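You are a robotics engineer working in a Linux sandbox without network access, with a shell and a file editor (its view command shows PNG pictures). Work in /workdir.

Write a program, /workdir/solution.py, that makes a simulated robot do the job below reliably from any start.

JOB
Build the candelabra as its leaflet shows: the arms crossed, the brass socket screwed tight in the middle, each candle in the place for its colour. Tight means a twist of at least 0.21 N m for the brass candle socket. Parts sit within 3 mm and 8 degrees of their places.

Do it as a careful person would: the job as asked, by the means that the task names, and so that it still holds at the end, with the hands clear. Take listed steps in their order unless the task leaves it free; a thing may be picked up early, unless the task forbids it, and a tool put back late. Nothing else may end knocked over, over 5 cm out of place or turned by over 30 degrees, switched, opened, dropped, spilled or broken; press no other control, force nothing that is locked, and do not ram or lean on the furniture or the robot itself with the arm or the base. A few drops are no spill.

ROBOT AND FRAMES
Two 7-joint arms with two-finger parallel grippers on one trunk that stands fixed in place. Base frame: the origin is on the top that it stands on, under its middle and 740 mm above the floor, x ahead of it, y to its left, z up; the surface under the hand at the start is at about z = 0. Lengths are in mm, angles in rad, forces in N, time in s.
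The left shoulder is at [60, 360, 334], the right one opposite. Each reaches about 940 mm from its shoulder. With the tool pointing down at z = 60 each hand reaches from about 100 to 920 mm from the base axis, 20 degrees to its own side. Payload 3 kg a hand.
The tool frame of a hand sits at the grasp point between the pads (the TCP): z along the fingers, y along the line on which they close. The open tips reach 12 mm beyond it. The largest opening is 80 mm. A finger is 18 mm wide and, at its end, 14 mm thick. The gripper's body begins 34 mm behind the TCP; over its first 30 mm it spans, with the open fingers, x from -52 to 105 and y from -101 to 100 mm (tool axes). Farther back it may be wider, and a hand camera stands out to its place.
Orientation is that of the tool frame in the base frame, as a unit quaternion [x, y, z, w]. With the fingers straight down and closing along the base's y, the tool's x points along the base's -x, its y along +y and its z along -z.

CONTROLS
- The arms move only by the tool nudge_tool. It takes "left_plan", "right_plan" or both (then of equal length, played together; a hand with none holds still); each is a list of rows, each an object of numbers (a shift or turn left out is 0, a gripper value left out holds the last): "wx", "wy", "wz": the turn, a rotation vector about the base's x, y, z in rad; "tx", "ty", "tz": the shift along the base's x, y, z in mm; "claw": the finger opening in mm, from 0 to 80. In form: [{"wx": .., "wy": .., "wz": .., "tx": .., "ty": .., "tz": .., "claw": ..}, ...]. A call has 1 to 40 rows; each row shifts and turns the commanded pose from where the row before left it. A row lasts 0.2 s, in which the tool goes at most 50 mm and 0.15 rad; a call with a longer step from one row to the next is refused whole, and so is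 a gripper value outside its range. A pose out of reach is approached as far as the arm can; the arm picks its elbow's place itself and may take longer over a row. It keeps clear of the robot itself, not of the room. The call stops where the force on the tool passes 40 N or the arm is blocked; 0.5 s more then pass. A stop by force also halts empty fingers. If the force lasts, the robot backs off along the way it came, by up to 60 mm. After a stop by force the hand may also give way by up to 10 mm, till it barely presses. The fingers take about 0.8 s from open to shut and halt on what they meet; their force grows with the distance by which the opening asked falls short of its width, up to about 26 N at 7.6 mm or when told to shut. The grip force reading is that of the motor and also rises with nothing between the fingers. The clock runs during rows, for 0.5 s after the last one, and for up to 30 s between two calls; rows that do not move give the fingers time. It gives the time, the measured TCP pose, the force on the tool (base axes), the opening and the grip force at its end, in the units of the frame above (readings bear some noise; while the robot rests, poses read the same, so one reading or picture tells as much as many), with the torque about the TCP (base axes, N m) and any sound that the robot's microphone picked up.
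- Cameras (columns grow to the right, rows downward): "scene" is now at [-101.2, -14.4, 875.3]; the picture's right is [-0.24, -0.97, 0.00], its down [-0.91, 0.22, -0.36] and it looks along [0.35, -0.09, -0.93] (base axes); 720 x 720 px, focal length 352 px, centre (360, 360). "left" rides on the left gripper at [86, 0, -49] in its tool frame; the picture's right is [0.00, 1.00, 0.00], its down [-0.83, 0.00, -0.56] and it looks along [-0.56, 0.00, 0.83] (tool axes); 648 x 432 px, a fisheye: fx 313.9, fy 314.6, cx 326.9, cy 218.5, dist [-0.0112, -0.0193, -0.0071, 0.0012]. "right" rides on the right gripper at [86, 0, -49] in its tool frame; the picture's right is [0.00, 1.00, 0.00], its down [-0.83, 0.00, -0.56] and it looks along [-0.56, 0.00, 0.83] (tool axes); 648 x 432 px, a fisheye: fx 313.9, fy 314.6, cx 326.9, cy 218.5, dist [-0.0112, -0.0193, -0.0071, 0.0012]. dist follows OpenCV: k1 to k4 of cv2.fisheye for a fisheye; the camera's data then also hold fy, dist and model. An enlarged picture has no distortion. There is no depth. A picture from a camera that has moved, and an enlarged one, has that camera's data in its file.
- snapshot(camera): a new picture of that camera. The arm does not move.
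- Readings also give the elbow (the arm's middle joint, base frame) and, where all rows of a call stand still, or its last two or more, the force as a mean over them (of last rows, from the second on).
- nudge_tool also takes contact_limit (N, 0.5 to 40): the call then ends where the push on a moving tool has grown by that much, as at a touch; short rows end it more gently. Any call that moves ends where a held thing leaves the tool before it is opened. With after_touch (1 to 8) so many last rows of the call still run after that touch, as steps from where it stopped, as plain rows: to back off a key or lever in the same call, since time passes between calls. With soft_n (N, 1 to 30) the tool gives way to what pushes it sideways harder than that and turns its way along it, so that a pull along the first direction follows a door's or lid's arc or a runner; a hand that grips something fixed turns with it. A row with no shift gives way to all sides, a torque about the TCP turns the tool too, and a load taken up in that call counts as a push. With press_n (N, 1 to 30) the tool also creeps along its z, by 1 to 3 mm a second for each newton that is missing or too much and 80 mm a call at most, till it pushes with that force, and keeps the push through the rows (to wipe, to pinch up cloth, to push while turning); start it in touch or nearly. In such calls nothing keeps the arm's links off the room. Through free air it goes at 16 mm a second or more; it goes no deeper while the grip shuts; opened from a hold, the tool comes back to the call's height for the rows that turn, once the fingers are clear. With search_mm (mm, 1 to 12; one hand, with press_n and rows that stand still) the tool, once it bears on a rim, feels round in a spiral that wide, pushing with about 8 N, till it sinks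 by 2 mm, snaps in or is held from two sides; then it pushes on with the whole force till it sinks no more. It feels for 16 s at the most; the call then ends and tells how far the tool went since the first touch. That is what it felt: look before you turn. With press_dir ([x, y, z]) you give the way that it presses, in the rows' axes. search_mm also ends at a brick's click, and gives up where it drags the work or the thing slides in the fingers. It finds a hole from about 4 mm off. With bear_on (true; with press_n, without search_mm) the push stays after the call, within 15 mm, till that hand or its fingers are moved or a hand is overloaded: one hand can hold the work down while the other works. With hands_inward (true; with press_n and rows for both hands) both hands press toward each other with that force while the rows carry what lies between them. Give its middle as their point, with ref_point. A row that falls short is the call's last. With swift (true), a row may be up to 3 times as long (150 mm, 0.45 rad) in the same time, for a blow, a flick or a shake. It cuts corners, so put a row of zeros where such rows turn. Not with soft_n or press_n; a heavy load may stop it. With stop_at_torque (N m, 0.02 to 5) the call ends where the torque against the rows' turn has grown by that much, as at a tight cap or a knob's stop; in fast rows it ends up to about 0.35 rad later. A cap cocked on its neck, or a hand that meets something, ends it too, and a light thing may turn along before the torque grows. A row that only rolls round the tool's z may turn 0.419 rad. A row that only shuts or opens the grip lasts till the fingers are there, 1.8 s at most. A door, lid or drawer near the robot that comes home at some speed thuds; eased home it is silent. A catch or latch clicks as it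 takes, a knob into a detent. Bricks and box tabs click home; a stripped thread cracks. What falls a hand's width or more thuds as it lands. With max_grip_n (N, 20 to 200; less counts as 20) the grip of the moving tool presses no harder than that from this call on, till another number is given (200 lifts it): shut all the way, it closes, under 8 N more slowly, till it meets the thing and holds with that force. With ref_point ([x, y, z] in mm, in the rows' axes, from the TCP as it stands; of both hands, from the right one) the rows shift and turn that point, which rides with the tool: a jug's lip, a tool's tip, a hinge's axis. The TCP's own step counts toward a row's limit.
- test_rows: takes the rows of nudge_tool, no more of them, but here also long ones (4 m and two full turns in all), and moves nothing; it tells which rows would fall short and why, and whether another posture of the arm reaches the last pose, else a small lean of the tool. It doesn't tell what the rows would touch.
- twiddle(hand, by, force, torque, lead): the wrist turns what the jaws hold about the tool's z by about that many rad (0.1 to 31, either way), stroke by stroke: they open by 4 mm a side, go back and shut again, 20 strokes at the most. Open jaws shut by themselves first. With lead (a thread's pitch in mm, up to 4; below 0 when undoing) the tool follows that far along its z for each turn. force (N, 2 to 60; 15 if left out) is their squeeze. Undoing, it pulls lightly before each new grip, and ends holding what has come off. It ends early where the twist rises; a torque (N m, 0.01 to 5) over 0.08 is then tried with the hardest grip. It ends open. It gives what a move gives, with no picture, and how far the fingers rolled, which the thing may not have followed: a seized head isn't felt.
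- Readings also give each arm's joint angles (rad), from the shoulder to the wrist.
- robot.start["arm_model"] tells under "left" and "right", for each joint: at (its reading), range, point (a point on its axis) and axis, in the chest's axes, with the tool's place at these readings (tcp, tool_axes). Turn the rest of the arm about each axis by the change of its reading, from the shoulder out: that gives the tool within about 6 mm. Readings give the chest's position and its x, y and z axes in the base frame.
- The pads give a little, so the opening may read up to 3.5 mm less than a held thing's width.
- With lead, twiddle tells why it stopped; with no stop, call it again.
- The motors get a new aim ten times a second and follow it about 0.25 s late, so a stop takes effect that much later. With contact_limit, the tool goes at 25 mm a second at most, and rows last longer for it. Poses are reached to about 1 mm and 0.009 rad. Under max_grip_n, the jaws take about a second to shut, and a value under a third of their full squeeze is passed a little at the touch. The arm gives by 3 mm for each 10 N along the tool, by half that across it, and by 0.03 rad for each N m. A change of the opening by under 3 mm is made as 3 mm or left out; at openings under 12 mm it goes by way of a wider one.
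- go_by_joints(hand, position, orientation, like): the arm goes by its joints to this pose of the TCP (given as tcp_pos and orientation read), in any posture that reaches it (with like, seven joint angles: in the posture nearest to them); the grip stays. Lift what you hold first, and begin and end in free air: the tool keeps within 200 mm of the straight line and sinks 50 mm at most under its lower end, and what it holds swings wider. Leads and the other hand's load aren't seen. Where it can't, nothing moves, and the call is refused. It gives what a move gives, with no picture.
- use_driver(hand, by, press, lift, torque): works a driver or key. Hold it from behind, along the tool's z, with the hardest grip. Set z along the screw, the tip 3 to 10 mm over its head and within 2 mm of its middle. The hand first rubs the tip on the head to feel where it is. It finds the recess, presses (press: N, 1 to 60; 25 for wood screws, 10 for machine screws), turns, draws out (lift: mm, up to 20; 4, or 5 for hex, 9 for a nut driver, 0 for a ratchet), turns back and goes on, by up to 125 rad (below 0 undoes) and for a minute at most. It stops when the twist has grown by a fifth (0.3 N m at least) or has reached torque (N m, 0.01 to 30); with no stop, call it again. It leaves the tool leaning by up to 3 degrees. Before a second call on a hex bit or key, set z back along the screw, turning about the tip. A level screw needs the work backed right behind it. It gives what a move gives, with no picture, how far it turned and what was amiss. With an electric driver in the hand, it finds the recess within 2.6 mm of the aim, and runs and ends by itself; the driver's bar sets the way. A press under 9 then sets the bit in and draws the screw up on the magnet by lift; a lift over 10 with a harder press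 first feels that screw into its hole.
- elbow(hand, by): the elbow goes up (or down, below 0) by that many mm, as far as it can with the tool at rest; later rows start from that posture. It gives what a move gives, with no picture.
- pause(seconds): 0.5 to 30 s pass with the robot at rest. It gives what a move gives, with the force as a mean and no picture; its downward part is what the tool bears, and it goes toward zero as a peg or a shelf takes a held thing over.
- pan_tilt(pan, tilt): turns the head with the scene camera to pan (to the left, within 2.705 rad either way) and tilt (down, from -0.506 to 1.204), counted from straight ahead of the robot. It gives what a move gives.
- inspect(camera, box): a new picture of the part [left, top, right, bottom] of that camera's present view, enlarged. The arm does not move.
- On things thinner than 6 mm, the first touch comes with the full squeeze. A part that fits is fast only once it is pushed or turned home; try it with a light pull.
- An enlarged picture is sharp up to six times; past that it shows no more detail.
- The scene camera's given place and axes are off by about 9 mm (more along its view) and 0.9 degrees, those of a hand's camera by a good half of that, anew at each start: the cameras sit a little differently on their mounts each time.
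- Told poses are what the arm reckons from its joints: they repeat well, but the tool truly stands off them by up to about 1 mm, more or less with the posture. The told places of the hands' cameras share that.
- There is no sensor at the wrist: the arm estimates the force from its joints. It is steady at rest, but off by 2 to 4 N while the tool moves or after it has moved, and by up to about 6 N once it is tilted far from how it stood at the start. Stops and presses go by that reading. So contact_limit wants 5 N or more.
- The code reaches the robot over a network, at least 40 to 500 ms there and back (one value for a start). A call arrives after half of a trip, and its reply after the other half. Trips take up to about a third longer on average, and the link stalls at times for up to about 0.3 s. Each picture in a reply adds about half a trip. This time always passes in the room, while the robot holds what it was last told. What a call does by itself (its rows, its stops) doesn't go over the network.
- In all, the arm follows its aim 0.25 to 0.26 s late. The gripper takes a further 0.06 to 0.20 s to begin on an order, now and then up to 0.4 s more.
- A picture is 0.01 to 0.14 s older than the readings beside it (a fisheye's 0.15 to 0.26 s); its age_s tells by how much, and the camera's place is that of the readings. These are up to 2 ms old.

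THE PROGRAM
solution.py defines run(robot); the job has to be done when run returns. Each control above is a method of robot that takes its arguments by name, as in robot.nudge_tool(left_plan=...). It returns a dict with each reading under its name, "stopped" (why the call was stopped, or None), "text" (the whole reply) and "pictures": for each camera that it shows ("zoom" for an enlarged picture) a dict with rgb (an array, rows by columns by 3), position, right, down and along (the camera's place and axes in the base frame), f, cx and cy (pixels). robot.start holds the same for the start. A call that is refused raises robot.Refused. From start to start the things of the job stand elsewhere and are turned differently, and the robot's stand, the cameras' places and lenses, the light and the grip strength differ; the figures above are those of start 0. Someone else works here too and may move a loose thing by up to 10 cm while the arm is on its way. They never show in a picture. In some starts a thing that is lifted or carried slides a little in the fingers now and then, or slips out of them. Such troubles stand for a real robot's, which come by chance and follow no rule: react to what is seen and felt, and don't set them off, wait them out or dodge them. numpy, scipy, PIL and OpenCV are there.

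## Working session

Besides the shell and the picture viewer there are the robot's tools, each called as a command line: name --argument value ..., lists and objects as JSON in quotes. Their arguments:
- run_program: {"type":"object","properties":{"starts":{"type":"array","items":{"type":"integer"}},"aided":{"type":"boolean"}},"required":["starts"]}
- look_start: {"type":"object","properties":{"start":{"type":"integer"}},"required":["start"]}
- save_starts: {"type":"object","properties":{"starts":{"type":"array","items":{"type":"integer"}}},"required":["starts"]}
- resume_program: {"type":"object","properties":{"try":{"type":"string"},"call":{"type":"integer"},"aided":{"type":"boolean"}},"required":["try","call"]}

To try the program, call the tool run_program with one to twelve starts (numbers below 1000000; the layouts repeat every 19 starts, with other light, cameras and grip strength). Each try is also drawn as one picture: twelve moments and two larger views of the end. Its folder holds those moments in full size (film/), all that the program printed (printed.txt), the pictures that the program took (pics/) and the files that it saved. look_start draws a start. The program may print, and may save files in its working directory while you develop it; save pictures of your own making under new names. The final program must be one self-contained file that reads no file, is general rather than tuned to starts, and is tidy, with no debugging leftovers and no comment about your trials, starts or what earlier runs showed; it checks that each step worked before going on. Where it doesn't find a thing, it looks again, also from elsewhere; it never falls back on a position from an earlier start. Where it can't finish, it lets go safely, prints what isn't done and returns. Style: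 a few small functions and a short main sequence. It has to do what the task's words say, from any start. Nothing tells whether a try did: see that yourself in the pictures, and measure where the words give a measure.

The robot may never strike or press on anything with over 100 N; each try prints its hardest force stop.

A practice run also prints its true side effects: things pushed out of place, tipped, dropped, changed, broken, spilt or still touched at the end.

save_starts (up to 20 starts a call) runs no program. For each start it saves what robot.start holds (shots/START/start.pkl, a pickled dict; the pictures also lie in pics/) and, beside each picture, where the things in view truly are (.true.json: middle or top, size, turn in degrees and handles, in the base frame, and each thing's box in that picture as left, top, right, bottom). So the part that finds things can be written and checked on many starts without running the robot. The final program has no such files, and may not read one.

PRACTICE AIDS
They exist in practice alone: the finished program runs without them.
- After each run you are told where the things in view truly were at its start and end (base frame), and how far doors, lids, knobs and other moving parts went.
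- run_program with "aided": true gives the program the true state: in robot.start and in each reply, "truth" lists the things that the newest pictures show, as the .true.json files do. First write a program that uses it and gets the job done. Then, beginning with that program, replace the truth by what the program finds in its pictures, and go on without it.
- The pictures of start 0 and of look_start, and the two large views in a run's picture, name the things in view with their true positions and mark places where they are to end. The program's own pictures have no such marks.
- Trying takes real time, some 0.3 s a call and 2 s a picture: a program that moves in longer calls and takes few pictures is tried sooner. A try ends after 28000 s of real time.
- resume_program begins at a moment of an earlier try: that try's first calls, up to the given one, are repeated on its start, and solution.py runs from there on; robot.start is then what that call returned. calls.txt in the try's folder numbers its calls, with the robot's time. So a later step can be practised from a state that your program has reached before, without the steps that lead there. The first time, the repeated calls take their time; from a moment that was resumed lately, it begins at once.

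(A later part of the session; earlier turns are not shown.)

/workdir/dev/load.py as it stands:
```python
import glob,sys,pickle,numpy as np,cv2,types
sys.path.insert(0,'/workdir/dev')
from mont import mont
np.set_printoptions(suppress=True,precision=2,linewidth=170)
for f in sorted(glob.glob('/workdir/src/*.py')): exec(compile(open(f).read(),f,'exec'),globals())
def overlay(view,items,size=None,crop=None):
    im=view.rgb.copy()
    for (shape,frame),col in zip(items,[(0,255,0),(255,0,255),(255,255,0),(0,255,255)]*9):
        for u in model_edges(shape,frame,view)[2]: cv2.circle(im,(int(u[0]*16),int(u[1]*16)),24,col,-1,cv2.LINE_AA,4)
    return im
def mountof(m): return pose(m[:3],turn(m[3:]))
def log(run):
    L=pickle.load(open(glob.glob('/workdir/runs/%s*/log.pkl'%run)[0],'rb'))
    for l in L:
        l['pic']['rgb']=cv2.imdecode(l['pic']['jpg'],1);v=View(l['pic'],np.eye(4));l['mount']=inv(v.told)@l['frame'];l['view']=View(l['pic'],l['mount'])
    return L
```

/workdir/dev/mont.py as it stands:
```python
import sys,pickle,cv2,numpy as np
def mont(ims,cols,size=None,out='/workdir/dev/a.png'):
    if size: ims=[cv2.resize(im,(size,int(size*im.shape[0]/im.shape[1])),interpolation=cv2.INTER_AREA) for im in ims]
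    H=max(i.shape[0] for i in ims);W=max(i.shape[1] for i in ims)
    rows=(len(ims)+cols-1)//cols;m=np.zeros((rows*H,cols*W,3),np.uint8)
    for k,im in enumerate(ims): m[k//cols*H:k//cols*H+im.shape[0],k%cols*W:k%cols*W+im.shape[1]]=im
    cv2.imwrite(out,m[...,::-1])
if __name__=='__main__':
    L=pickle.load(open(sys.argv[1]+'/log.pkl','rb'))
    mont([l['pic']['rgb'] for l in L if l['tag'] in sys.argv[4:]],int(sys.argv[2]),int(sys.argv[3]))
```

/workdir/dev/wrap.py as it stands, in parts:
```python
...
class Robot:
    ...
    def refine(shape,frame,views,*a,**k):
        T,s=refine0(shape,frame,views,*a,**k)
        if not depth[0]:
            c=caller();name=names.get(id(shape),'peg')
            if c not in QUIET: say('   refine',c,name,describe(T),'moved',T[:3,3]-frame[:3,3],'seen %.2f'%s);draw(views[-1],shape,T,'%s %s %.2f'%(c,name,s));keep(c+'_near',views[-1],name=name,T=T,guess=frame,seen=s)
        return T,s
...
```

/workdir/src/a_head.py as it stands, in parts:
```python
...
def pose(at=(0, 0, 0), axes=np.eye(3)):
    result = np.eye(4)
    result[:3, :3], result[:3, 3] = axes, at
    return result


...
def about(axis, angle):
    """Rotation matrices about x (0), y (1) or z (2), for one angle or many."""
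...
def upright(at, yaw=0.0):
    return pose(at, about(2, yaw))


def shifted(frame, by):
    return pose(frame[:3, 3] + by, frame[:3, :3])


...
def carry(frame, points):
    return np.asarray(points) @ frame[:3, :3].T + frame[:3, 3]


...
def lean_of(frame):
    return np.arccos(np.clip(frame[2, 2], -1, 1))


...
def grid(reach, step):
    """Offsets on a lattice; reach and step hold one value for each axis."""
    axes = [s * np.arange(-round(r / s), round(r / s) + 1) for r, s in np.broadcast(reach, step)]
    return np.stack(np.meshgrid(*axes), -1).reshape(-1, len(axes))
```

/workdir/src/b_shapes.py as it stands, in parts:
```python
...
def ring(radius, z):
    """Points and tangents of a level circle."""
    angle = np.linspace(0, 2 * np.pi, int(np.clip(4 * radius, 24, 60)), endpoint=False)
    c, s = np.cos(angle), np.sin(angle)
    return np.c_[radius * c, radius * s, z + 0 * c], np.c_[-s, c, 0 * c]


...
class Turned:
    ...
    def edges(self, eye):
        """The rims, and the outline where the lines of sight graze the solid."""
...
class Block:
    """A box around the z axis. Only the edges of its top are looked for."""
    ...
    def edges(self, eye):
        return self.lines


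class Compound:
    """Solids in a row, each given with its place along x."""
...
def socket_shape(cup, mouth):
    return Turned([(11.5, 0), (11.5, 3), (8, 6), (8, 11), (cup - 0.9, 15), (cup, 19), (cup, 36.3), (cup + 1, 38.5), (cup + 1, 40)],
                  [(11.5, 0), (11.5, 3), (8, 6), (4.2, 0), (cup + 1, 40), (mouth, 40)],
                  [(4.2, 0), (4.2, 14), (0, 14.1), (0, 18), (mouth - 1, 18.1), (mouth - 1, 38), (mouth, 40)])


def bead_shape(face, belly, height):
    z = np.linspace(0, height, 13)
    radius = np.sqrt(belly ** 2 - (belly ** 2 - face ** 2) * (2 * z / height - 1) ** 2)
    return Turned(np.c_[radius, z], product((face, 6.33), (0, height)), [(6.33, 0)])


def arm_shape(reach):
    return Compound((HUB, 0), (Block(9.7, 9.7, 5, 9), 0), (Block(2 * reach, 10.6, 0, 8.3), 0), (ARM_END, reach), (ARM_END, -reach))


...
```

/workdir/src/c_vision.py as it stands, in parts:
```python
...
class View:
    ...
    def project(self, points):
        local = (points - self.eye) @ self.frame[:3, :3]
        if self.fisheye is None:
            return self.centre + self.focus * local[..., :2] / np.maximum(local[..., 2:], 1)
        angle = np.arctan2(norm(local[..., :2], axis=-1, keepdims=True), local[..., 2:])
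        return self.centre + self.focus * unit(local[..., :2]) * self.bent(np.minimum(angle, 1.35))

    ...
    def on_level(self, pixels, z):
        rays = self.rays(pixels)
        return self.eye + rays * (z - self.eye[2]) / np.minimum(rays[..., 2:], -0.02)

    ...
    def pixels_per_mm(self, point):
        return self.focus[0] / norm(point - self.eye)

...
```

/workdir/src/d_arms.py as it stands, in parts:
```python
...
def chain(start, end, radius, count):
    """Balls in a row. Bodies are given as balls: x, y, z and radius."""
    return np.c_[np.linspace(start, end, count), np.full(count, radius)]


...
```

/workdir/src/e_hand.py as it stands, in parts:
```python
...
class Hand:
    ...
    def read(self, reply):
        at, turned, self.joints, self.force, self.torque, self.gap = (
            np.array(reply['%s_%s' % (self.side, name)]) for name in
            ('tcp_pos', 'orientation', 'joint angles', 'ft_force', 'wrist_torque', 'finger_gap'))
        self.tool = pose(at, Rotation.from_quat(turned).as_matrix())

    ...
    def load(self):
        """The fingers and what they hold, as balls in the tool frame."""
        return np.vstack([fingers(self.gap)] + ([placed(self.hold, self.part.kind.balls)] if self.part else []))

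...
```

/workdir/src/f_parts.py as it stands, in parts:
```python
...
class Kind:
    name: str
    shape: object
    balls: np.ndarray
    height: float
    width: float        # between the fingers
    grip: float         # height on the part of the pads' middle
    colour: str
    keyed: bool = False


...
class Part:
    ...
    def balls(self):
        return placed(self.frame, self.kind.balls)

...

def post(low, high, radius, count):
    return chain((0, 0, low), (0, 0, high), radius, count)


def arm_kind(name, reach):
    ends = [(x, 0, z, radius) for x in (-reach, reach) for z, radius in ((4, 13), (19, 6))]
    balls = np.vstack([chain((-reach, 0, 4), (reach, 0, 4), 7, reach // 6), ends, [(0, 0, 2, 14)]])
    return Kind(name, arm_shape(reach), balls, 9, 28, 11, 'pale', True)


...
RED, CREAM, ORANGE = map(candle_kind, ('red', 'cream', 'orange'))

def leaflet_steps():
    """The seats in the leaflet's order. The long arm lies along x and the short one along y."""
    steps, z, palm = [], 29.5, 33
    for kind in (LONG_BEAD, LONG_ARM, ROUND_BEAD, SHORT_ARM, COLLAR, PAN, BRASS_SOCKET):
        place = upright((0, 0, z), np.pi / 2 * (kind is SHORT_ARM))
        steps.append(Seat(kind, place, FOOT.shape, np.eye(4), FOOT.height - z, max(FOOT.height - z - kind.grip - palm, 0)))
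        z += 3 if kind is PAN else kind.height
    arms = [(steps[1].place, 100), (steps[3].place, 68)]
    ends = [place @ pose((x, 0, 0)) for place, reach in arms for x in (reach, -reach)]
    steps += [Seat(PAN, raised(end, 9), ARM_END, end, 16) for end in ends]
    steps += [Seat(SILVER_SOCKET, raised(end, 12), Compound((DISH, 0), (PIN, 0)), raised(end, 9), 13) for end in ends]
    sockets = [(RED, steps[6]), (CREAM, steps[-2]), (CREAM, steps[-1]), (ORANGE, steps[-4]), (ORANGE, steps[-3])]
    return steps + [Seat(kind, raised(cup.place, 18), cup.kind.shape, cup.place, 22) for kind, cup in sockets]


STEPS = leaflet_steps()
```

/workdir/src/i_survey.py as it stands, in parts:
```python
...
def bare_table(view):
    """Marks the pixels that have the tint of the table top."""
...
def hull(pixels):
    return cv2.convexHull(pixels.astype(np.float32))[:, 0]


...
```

View /workdir/dev/a.png

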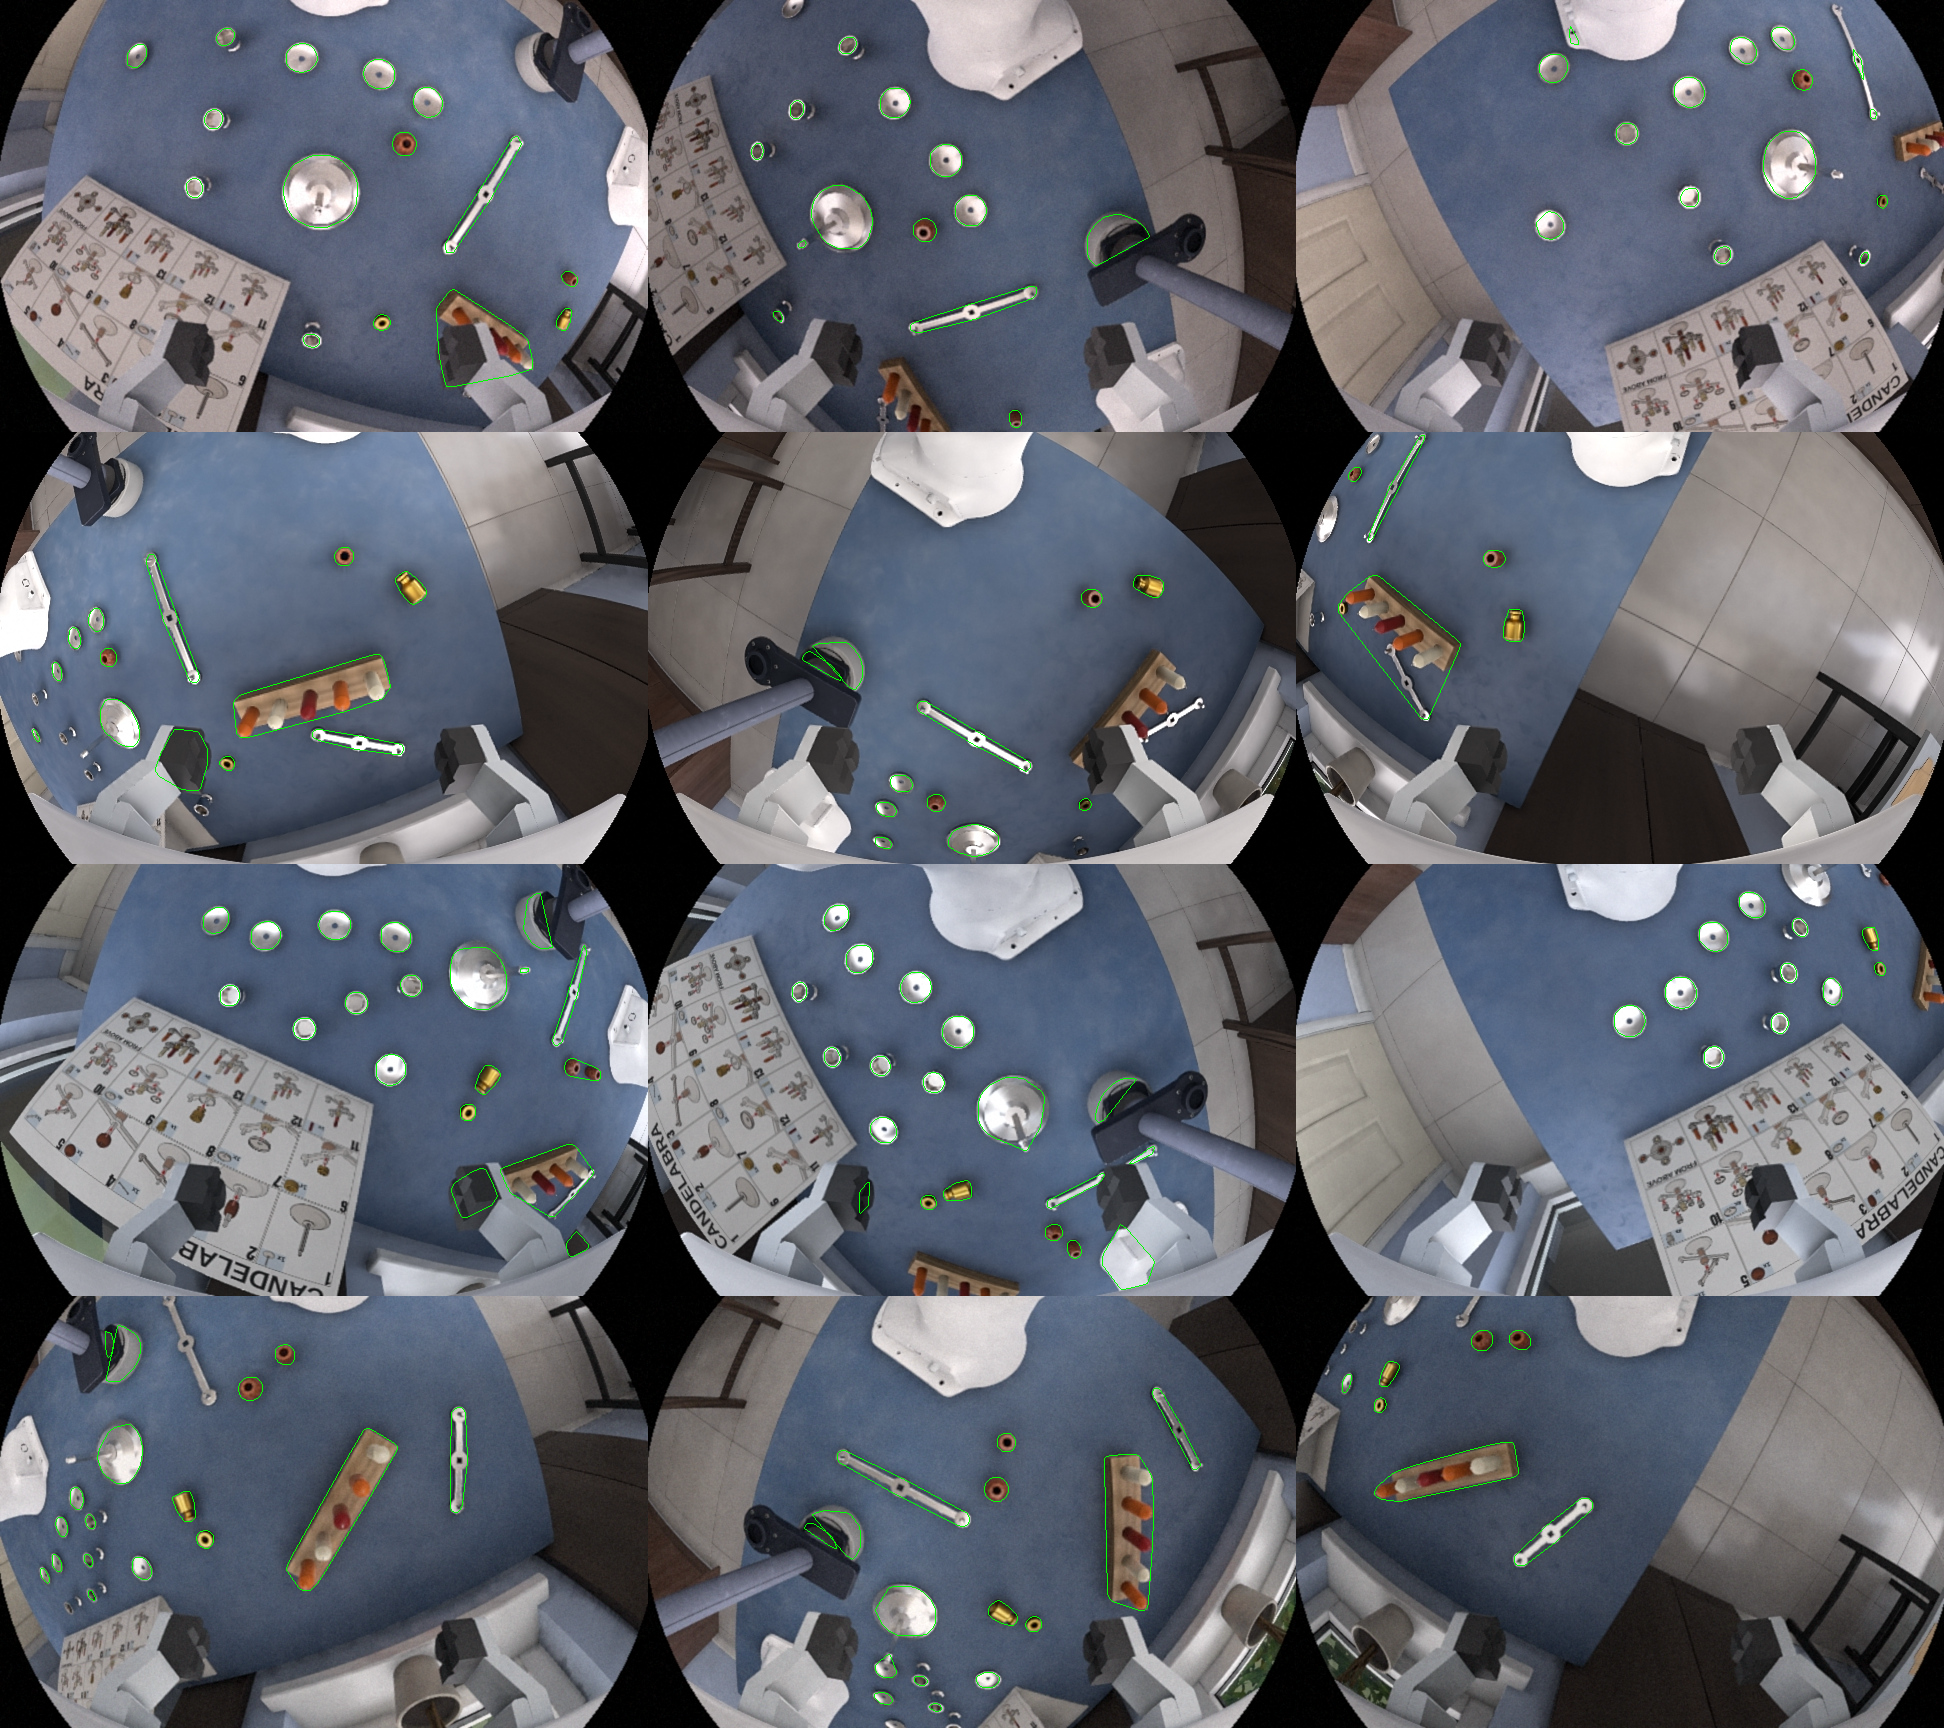

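```bash
cd /workdir; python - <<'E'
p='src/f_parts.py';s=open(p).read()
s=s.replace("""    colour: str
    keyed: bool = False
""","""    tint: tuple         # shares of red, green and blue
    keyed: bool = False
    stances: tuple = (np.eye(4),)
""")
s=s.replace('''def post(low''','''SILVER, BRASS, WOOD = (0.34, 0.33, 0.33), (0.48, 0.37, 0.15), (0.5, 0.29, 0.21)


def either_way(height, rise=0.0):
    """A round part may stand, or lie with its axis at this height and rising by this angle."""
    return np.eye(4), pose((0, 0, height), about(1, np.pi / 2 - rise))


def post(low''')
a=s.index("    return Kind(name, arm_shape");b=s.index("def leaflet_steps")
s=s[:a]+'''    return Kind(name, arm_shape(reach), balls, 9, 28, 11, SILVER, True)


def candle_kind(colour, tint):
    return Kind(colour + ' candle', TAPER, post(8, 86, 11, 8), 90, 21, 67, tint, False, either_way(10.5))


FOOT = Kind('foot', Compound((BASE, 0), (Block(8.82, 8.82, 29.5, 119.5), 0), (THREAD, 0)),
            np.vstack([post(35, 128, 6.5, 13), [(0, 0, 5, 26)], np.insert(ring(38, 0)[0][::6], 3, 19, 1)]), 134, 9, 106, SILVER, True)
LONG_BEAD = Kind('long bead', bead_shape(10.55, 12.95, 34), post(10, 24, 14, 3), 34, 26, 21, WOOD, False, either_way(13))
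ROUND_BEAD = Kind('round bead', bead_shape(10.12, 16.41, 26), post(13, 13, 17, 1), 26, 33, 15, WOOD, False, either_way(16.4))
LONG_ARM, SHORT_ARM = arm_kind('long arm', 100), arm_kind('short arm', 68)
COLLAR = Kind('brass collar', RING, post(6, 6, 13.5, 1), 12, 24, 11, BRASS, False, either_way(11.9))
PAN = Kind('drip pan', DISH, np.insert(ring(15, 3)[0][::8], 3, 10, 1), 9, 46, 11, SILVER)
BRASS_SOCKET = Kind('brass socket', socket_shape(15, 11.85), post(10, 29, 17, 3), 40, 30, 26, BRASS, False, either_way(11.5, 0.11))
SILVER_SOCKET = Kind('silver socket', socket_shape(13.75, 11.85), post(10, 29, 16, 3), 40, 27.5, 26, SILVER, False, either_way(11.5, 0.08))
CANDLES = RED, CREAM, ORANGE = (candle_kind('red', (0.62, 0.16, 0.22)), candle_kind('cream', (0.37, 0.35, 0.28)),
                                candle_kind('orange', (0.6, 0.28, 0.12)))
RACK = Kind('rack', Block(230, 48, 0, 26), np.insert(grid((104, 12, 0), (13, 24, 1)) + (0, 0, 13), 3, 16, 1), 26, 48, 13, (0.45, 0.32, 0.23), True)


'''+s[b:]
s=s.replace("np.insert(grid((104, 12, 0), (13, 24, 1)) + (0, 0, 13), 3, 16, 1)","np.vstack([chain((-104, y, 13), (104, y, 13), 16, 13) for y in (-12, 12)])")
s+="KINDS = list(dict.fromkeys([FOOT, RACK] + [seat.kind for seat in STEPS]))\n"
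open(p,'w').write(s)
E
cat >> src/i_survey.py <<'E'


def outline(view, kind, frame):
    return hull(view.project(carry(frame, kind.shape.edges(carry(inv(frame), view.eye))[0])))


def box_centre(points):
    return (points.min(0) + points.max(0)) / 2


def guesses(view, blob, kind):
    """The poses of a kind of part whose outline is much like the blob."""
    rated, size = [], np.ptp(kind.balls[:, :3], axis=0).max() + kind.width
    for stance in kind.stances:
        level = carry(stance, (0, 0, min(kind.height / 2, 30)))
        turns = np.arange(0, np.pi, 5 / size) if kind in (LONG_ARM, SHORT_ARM, RACK) else [0]
        for yaw in np.arange(0, 2 * np.pi, 8 / size) if lean_of(stance) > 1 else turns:
            frame = upright(view.on_level(box_centre(blob), level[2]), yaw) @ shifted(stance, -level)
            shape = outline(view, kind, frame)
            if not 0.35 < cv2.contourArea(blob) / cv2.contourArea(shape) < 3:
                break
            shift = box_centre(blob) - box_centre(shape)
            common = cv2.intersectConvexConvex(blob, (shape + shift).astype(np.float32))[0]
            frame = shifted(frame, view.on_level(box_centre(blob), level[2]) - view.on_level(box_centre(shape), level[2]))
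            rated.append((common / (cv2.contourArea(blob) + cv2.contourArea(shape) - common), frame))
    best = max([likeness for likeness, _ in rated] + [0.5])
    return [frame for likeness, frame in rated if likeness > best - 0.15]
E
cd dev; cat > tr.py <<'E'
import json,glob,numpy as np
def truth(s):
    T={}
    for f in glob.glob(f'/workdir/shots/{s%19}/pics/*.true.json'):
        for t in json.load(open(f))['things']: T[t['name'],tuple(t['centre'])]=t
    return list(T.values())
def nearest(s,p):
    T=truth(s);d=[np.hypot(*(np.array(t['centre'])-p)[:2]) for t in T];k=int(np.argmin(d));return T[k],d[k]
E
cat > t7.py <<'E'
from load import *
from tr import *
import time
for s in (0,17):
  for l in log('011_start%d'%s):
    if l['tag']=='over': over=l['view'];bare=bare_table(over)
    if l['tag']!='zoom':continue
    v=l['view'];b=l['blob'];t0=time.time()
    m=cv2.fillConvexPoly(np.zeros(bare.shape,np.uint8),b.astype(np.int32),1)>0;c=over.rgb[m&~bare].sum(0);tint=c/c.sum()
    pts=over.on_level(b,15);size=cdist(pts,pts).max();res=[]
    for kind in KINDS:
        if norm(tint-kind.tint)>.15: continue
        g=guesses(over,b,kind)
        if not g: continue
        reach=10+.06*size
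        T,seen=fit(kind.shape,g,v,grid((reach,reach,0),reach/10),(3,3,4,.01,.01,.1),blur_mm=reach/14)
        res.append((seen,kind.name,lean_of(T)>1,len(g),T))
    res.sort(key=lambda r:-r[0]);t,d=nearest(s,pts.mean(0))
    print('%-22s'%(t['name'] if d<40 else '-'),tint,'ppm %.1f'%v.pixels_per_mm(pts.mean(0)),'%.1fs'%(time.time()-t0),' | '.join('%s%s %.2f'%(r[1],'*'*int(r[2]),r[0]) for r in res[:3]))
E
python t7.py
```

```text
-                      [0.36 0.33 0.31] ppm 2.2 0.5s silver socket 0.61 | drip pan 0.17 | cream candle 0.17
drip pan               [0.35 0.33 0.32] ppm 2.9 0.7s drip pan 0.41 | silver socket 0.17 | cream candle 0.10
drip pan               [0.35 0.33 0.32] ppm 1.2 0.8s drip pan 0.73 | silver socket* 0.26 | cream candle* 0.18
drip pan               [0.35 0.33 0.32] ppm 3.0 0.6s drip pan 0.81 | silver socket* 0.17 | cream candle 0.10
drip pan               [0.35 0.33 0.32] ppm 3.0 0.6s drip pan 0.79 | silver socket 0.18 | cream candle 0.13
silver candle socket   [0.35 0.33 0.32] ppm 3.0 0.4s silver socket 0.69 | cream candle 0.27 | drip pan 0.15
round wooden bead      [0.48 0.28 0.24] ppm 3.6 0.6s round bead 0.64 | brass collar 0.24 | brass socket 0.22
long candle arm        [0.35 0.33 0.33] ppm 1.7 0.9s long arm 0.58 | short arm 0.24 | cream candle* 0.23
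candelabra foot        [0.35 0.33 0.32] ppm 4.1 0.4s foot 0.54
silver candle socket   [0.35 0.33 0.32] ppm 3.0 0.4s silver socket 0.64 | cream candle 0.27 | drip pan 0.16
long wooden bead       [0.46 0.28 0.26] ppm 1.0 0.8s long bead 0.79 | brass collar 0.60 | round bead* 0.49
red dinner candle      [0.41 0.31 0.27] ppm 0.5 0.2s foot 0.25
-                      [0.43 0.35 0.21] ppm 0.8 0.8s long bead* 0.44 | brass socket* 0.42 | round bead* 0.34
brass collar           [0.42 0.35 0.22] ppm 3.0 1.0s brass collar 0.63 | long bead 0.24 | round bead 0.15
silver candle socket   [0.35 0.33 0.32] ppm 2.8 0.4s silver socket 0.69 | drip pan 0.11
long wooden bead       [0.45 0.29 0.26] ppm 3.8 0.7s long bead 0.84 | cream candle 0.41 | brass collar 0.39
long candle arm        [0.34 0.33 0.33] ppm 1.7 0.9s long arm 0.58 | short arm 0.27 | rack 0.21
-                      [0.45 0.36 0.19] ppm 3.6 0.7s cream candle* 0.27 | brass socket* 0.26 | brass collar 0.21
drip pan               [0.34 0.33 0.33] ppm 1.4 0.7s drip pan 0.70 | silver socket* 0.29 | cream candle* 0.20
drip pan               [0.34 0.33 0.33] ppm 1.1 0.8s drip pan 0.62 | silver socket* 0.29 | cream candle* 0.20
round wooden bead      [0.47 0.29 0.24] ppm 1.6 1.3s round bead 0.62 | brass collar* 0.36 | long bead 0.32
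red dinner candle      [0.42 0.32 0.26] ppm 2.0 1.1s rack 0.65 | foot 0.15 | long arm 0.14
drip pan               [0.34 0.33 0.32] ppm 0.4 0.6s drip pan 0.78 | silver socket* 0.36 | cream candle* 0.28
candelabra foot        [0.34 0.33 0.33] ppm 1.4 1.7s foot 0.19 | short arm 0.11
drip pan               [0.34 0.33 0.33] ppm 0.3 0.3s drip pan 0.75 | silver socket* 0.38
-                      [0.34 0.33 0.34] ppm 1.6 0.5s foot 0.07
short candle arm       [0.33 0.33 0.33] ppm 3.1 1.3s short arm 0.42 | long arm 0.23 | cream candle* 0.13
silver candle socket   [0.35 0.33 0.32] ppm 0.4 0.0s 
brass collar           [0.42 0.35 0.23] ppm 2.5 1.4s brass collar 0.61 | long bead 0.29 | round bead 0.17
-                      [0.33 0.33 0.34] ppm 0.6 2.6s cream candle* 0.43 | short arm 0.14 | long arm 0.10
-                      [0.32 0.33 0.35] ppm 0.6 0.0s 
drip pan               [0.33 0.33 0.34] ppm 2.2 1.0s drip pan 0.83 | silver socket* 0.20 | cream candle* 0.13
drip pan               [0.33 0.33 0.33] ppm 3.0 0.8s drip pan 0.82 | silver socket* 0.19 | cream candle 0.18
drip pan               [0.33 0.33 0.34] ppm 2.9 0.7s drip pan 0.82 | silver socket* 0.18 | cream candle 0.11
drip pan               [0.33 0.33 0.33] ppm 2.8 0.8s drip pan 0.83 | silver socket* 0.16 | cream candle 0.13
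long candle arm        [0.33 0.33 0.34] ppm 0.5 1.3s long arm 0.74 | short arm 0.38 | cream candle* 0.29
candelabra foot        [0.33 0.33 0.33] ppm 2.3 0.6s foot 0.54
-                      [0.33 0.33 0.34] ppm 1.5 0.0s 
silver candle socket   [0.34 0.33 0.33] ppm 3.4 0.3s silver socket 0.68 | cream candle 0.21 | drip pan 0.15
silver candle socket   [0.33 0.33 0.34] ppm 3.3 0.5s silver socket 0.72 | cream candle 0.24 | drip pan 0.14
silver candle socket   [0.34 0.33 0.33] ppm 3.9 0.3s silver socket 0.78 | cream candle 0.30 | drip pan 0.13
silver candle socket   [0.33 0.33 0.33] ppm 4.1 0.5s silver socket 0.84 | cream candle 0.21 | drip pan 0.15
drip pan               [0.33 0.33 0.34] ppm 3.9 1.1s drip pan 0.74 | silver socket 0.13 | cream candle 0.10
round wooden bead      [0.43 0.29 0.28] ppm 1.0 1.6s cream candle* 0.43 | long bead* 0.43 | silver socket* 0.23
-                      [0.43 0.37 0.2 ] ppm 2.6 1.1s brass socket* 0.31 | long bead* 0.28 | round bead* 0.24
brass collar           [0.42 0.36 0.22] ppm 2.8 1.4s brass collar 0.68 | long bead 0.31 | round bead 0.18
-                      [0.39 0.32 0.28] ppm 0.4 0.4s rack 0.32 | foot 0.19
-                      [0.32 0.33 0.35] ppm 2.0 1.0s short arm 0.08 | foot 0.04
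-                      [0.35 0.33 0.33] ppm 0.4 1.8s rack 0.47 | cream candle 0.40 | long arm 0.17
-                      [0.34 0.33 0.33] ppm 0.7 2.2s cream candle* 0.39 | foot 0.23 | short arm 0.16
-                      [0.34 0.33 0.33] ppm 0.6 0.5s silver socket* 0.31 | drip pan 0.31
long wooden bead       [0.46 0.29 0.25] ppm 2.8 0.6s long bead 0.72 | brass collar 0.42 | round bead 0.27
round wooden bead      [0.47 0.29 0.24] ppm 3.1 0.8s round bead 0.63 | brass socket 0.30 | long bead 0.23
short candle arm       [0.34 0.33 0.33] ppm 2.5 1.1s short arm 0.50 | long arm 0.22 | cream candle* 0.18
candelabra foot        [0.34 0.33 0.33] ppm 1.7 0.6s foot 0.17 | rack 0.11
red dinner candle      [0.42 0.32 0.26] ppm 1.9 0.8s rack 0.76 | long arm 0.13
drip pan               [0.34 0.33 0.33] ppm 1.1 0.9s drip pan 0.61 | silver socket* 0.28 | cream candle* 0.20
-                      [0.43 0.36 0.21] ppm 2.9 1.0s long bead* 0.48 | round bead* 0.41 | cream candle* 0.21
silver candle socket   [0.35 0.33 0.32] ppm 1.3 0.2s drip pan 0.19
drip pan               [0.34 0.33 0.33] ppm 0.9 0.6s drip pan 0.60 | silver socket* 0.32 | cream candle* 0.20
brass collar           [0.41 0.37 0.23] ppm 3.1 1.2s brass collar 0.57 | long bead 0.20 | round bead 0.16
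drip pan               [0.34 0.33 0.32] ppm 0.4 0.6s drip pan 0.73 | silver socket* 0.37 | cream candle* 0.28
silver candle socket   [0.35 0.33 0.32] ppm 1.1 0.0s 
drip pan               [0.34 0.33 0.33] ppm 1.9 0.9s drip pan 0.70 | silver socket* 0.21 | cream candle* 0.18
drip pan               [0.34 0.33 0.32] ppm 0.4 0.3s drip pan 0.73 | silver socket* 0.32
silver candle socket   [0.35 0.33 0.32] ppm 0.9 0.0s 
```

```bash
cd /workdir/dev; cat > t8.py <<'E'
from load import *
from tr import *
ims=[]
for s in (0,17,1,4):
  for l in log('011_start%d'%s):
    if l['tag']=='over': over=l['view'];bare=bare_table(over)
    if l['tag']!='zoom':continue
    v=l['view'];b=l['blob']
    m=cv2.fillConvexPoly(np.zeros(bare.shape,np.uint8),b.astype(np.int32),1)>0;c=over.rgb[m&~bare].sum(0);tint=c/c.sum()
    pts=over.on_level(b,15);size=cdist(pts,pts).max()
    if tint[1]>.345 and tint[2]<.24 and size>38 and v.pixels_per_mm(pts.mean(0))>2:
        g=guesses(over,b,BRASS_SOCKET);T,seen=fit(BRASS_SOCKET.shape,g,v,grid((12,12,0),1.2),(3,3,4,.01,.01,.1),blur_mm=.9);print(s,T[:3,2:].T,seen,len(g))
        u=v.project(carry(T,(0,0,20))).astype(int);a,b=np.clip(u-120,0,400)
        ims+=[cv2.resize(i[b:b+240,a:a+240],(480,480),interpolation=cv2.INTER_CUBIC) for i in (v.rgb,overlay(v,[(BRASS_SOCKET.shape,T)]))]
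mont(ims[:12],4)
E
python t8.py
```

```text
0 [[  0.94   0.31   0.11]
 [345.45 338.84   8.13]] 0.21531562691660558 10
17 [[ -0.99   0.08   0.12]
 [307.73  18.01  15.72]] 0.302425156153441 13
17 [[ -0.98   0.19   0.1 ]
 [314.21  10.84  10.62]] 0.18583668305738338 5
1 [[ -0.04   0.99   0.09]
 [538.26 466.44  10.68]] 0.33090939137738984 5
4 [[ -0.48   0.87   0.11]
 [548.42  69.74  11.71]] 0.18936642362412007 25
4 [[  0.48  -0.87   0.11]
 [539.3  101.43  12.78]] 0.20123925345051397 8
```

View /workdir/dev/a.png

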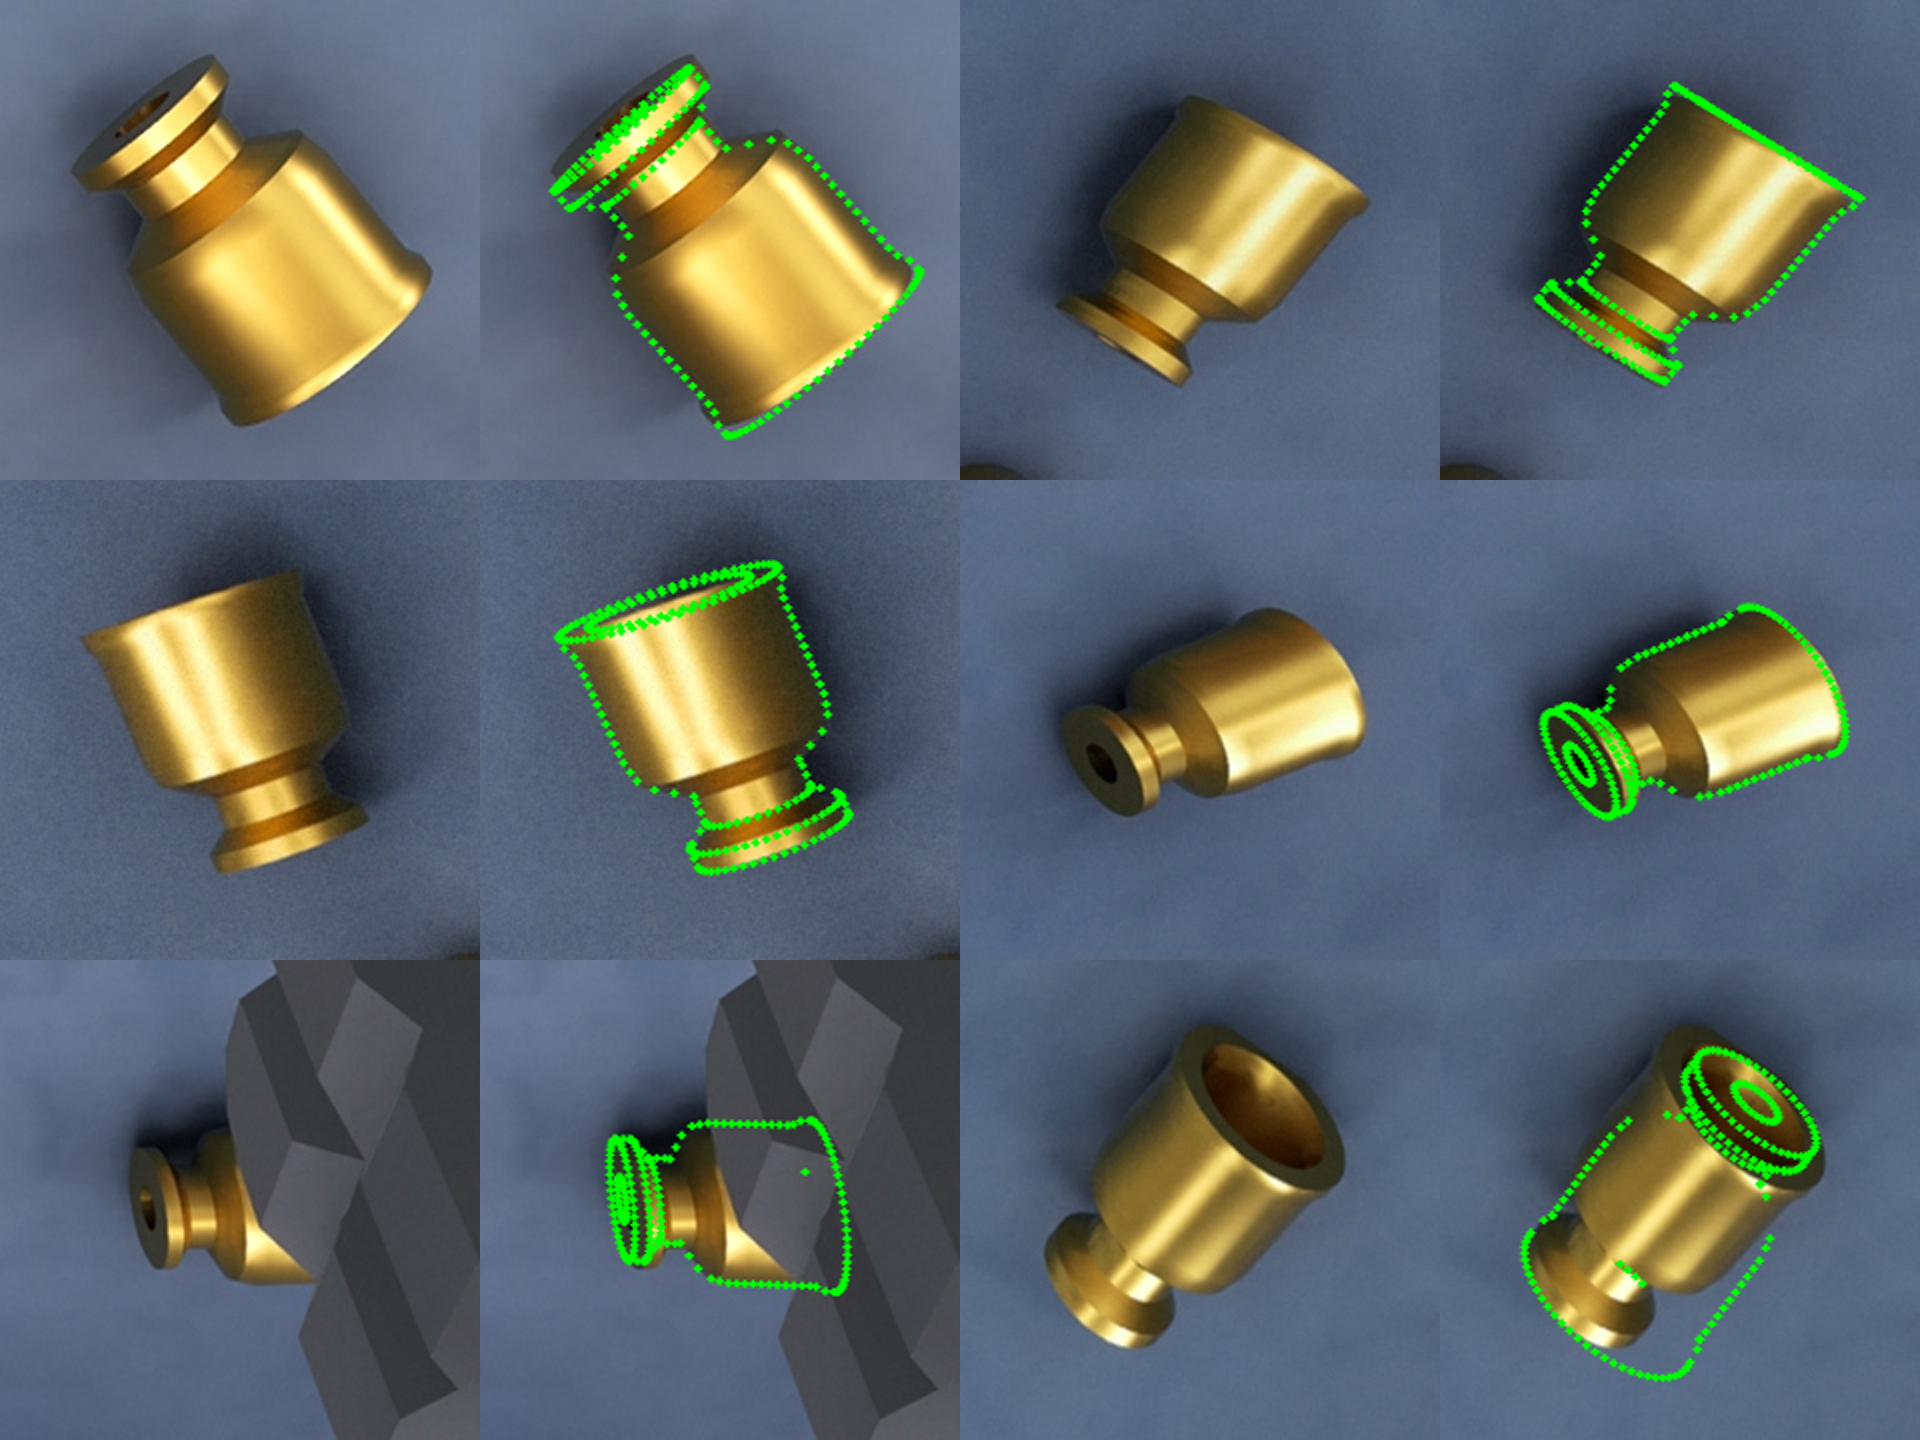

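```bash
cd /workdir/dev; cat dims.py | head -30; python - <<'E'
from tr import *
for s in range(19):
    print(s,[(t['centre'],t['size'],t['yaw'],t['tilt'],t['foot_top_z']) for t in truth(s) if 'brass candle' in t['name']], sorted({t['name'] for t in truth(s)}-{t['name'] for t in truth(0)}))
E
cat > t8.py <<'E'
from load import *
from tr import *
ims=[];D=[]
for s in (0,17,1,4):
  for l in log('011_start%d'%s):
    if l['tag']=='over': over=l['view'];bare=bare_table(over)
    if l['tag']!='zoom':continue
    v=l['view'];b=l['blob']
    m=cv2.fillConvexPoly(np.zeros(bare.shape,np.uint8),b.astype(np.int32),1)>0;c=over.rgb[m&~bare].sum(0);tint=c/c.sum()
    pts=over.on_level(b,15);size=cdist(pts,pts).max()
    if tint[1]>.345 and tint[2]<.24 and size>38 and v.pixels_per_mm(pts.mean(0))>2:
      out=[]
      for rise in(-.1,-.05,0,.05):
        BRASS_SOCKET.stances=[pose((0,0,15),about(1,np.pi/2-rise))]
        g=guesses(over,b,BRASS_SOCKET);T,seen=fit(BRASS_SOCKET.shape,g,v,grid((12,12,0),1.2),(3,3,4,.05,.05,.1),blur_mm=.9)
        T,seen=refine(BRASS_SOCKET.shape,T,[v],(3,3,4,.05,.05,.1));out.append((seen,T));print(s,rise,T[:3,2:].T.ravel(),'%.2f'%seen,len(g))
      T=max(out,key=lambda o:o[0])[1];D.append((l['pic'],T))
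      u=v.project(carry(T,(0,0,20))).astype(int);a,b=np.clip(u-120,0,400)
      ims+=[cv2.resize(i[b:b+240,a:a+240],(400,400),interpolation=cv2.INTER_CUBIC) for i in (overlay(v,[(BRASS_SOCKET.shape,T)]),)]
mont(ims[:12],3);pickle.dump(D,open('brass.pkl','wb'))
E
python t8.py
```

```text
from load import *
class Sub:
    def __init__(s,whole,f): s.holds=whole.holds;s.edges=f
def outline(T,at=0):
    def f(eye):
        p,t=T.edges(eye-[at,0,0]);n=len(T.rims[0]);return p[n:]+[at,0,0],t[n:]
    return f
def rim(r,z,at=0): return lambda eye:(ring(r,z)[0]+[at,0,0],ring(r,z)[1])
def adjust(views,whole,frame,groups,name,yaw=False,ims=None):
    """groups: name->(edge function, kind, centre x); solves x,y,(yaw) and dr,dz for each group"""
    T,s=fit(whole,[frame],views[0],grid((3,3,0),.5),[3,3,.01,0,0,.03*yaw]);T,s=refine(whole,T,views,[3,3,.01,0,0,.03*yaw])
    print('==',name,T[:3,3],round(np.degrees(yaw_of(T)),2),round(s,2))
    for v in views:
        F,s=refine(whole,T,[v],[3,3,3,0,0,.03*yaw]);d=F[:3,3]-T[:3,3];ray=unit(T[:3,3]-v.eye);G,_=refine(whole,T,[v],[3,3,.001,0,0,.03*yaw]);h=unit(ray*[1,1,0]);e=G[:3,3]-T[:3,3]
        print('   view s %.2f range %.2f | z fixed: along %.2f across %.2f yaw %.3f'%(s,d@ray,e@h,np.cross(h,e)[2],yaw_of(G)-yaw_of(T)))
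    A=[];b=[];gid=[]
    for k,(g,(f,kind,cx)) in enumerate(groups.items()):
        for v in views:
            sh=Sub(whole,f);P=model_edges(sh,T,v)[0]
            if not len(P): continue
            d,J=edge_residuals(sh,T,v,.7);loc=carry(inv(T),P)-[cx,0,0];loc[:,2]=0
            if kind=='sq': loc=np.where(abs(loc)>=abs(loc).max(1,keepdims=True)-1e-6,np.sign(loc),0)
            if kind=='bar': loc[:,0]=0
            row=np.zeros((len(d),3+2*len(groups)));row[:,:2]=J[:,:2];row[:,2]=J[:,5]*yaw*.01;row[:,3+2*k]=(J[:,:3]*(unit(loc)@T[:3,:3].T)).sum(1);row[:,4+2*k]=J[:,2]*(kind!='out')
            A.append(row);b.append(d);gid+=[k]*len(d)
    A=np.vstack(A);b=np.concatenate(b);gid=np.array(gid);x=np.zeros(A.shape[1])
    for c in (.5,.3,.2,.15,.12,.12,.12):
        w=1/(1+((b+A@x)/c)**2)**2;x=-np.linalg.solve((A.T*w)@A+1e-2*np.eye(len(x)),A.T@(w*b))
    for k,g in enumerate(groups):
        m=gid==k;print('   %-12s dr %.2f dz %.2f  n %d good %.2f'%(g,x[3+2*k],x[4+2*k],m.sum(),(abs(b+A@x)[m]<.15).mean() if m.any() else 0))
0 [] []
1 [] []
2 [] []
3 [] []
4 [] []
5 [] []
6 [] []
7 [] []
8 [] []
9 [] []
10 [] []
11 [] []
12 [] []
13 [] []
14 [] []
15 [] []
16 [] []
17 [] []
18 [] []
0 -0.1 [  0.96   0.29  -0.01 343.12 338.53  13.48] 0.59 5
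0 -0.05 [  0.96   0.29  -0.01 343.12 338.56  13.43] 0.60 6
0 0 [  0.96   0.29  -0.01 343.12 338.52  13.5 ] 0.60 8
0 0.05 [  0.96   0.29  -0.01 343.12 338.52  13.5 ] 0.60 9
17 -0.1 [ -0.99   0.14  -0.   309.23  18.5   15.02] 0.54 8
17 -0.05 [ -0.99   0.14  -0.   309.23  18.51  14.99] 0.54 12
17 0 [ -0.99   0.14  -0.   309.22  18.55  14.9 ] 0.54 13
17 0.05 [ -0.99   0.11   0.03 308.86  19.41  13.74] 0.49 13
17 -0.1 [ -0.99   0.09  -0.1  315.94  13.51  16.18] 0.37 6
17 -0.05 [ -0.99   0.14  -0.02 314.9   14.06  17.21] 0.56 7
17 0 [ -0.99   0.14  -0.02 314.9   14.02  17.12] 0.57 7
17 0.05 [ -0.99   0.14  -0.02 314.9   14.    17.1 ] 0.57 6
1 -0.1 [  0.01   1.    -0.01 535.05 463.95  16.66] 0.72 5
1 -0.05 [  0.01   1.    -0.01 535.09 463.98  16.61] 0.72 5
1 0 [  0.01   1.    -0.01 535.02 463.93  16.72] 0.72 5
1 0.05 [  0.01   1.    -0.01 534.99 463.89  16.78] 0.72 5
4 -0.1 [ -0.45   0.89  -0.01 549.01  71.09  12.87] 0.46 25
4 -0.05 [ -0.45   0.89  -0.01 549.02  71.1   12.85] 0.46 25
4 0 [ -0.45   0.89  -0.01 548.94  70.98  13.  ] 0.46 25
4 0.05 [ -0.45   0.89  -0.01 548.99  71.05  12.92] 0.46 25
4 -0.1 [ -0.39   0.92  -0.12 555.64  62.43  16.03] 0.28 9
4 -0.05 [ -0.44   0.9   -0.01 550.86  66.86  23.48] 0.57 9
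4 0 [ -0.44   0.9   -0.01 550.85  66.86  23.51] 0.56 9
4 0.05 [ -0.5    0.87   0.03 551.27  67.14  22.71] 0.25 8
```

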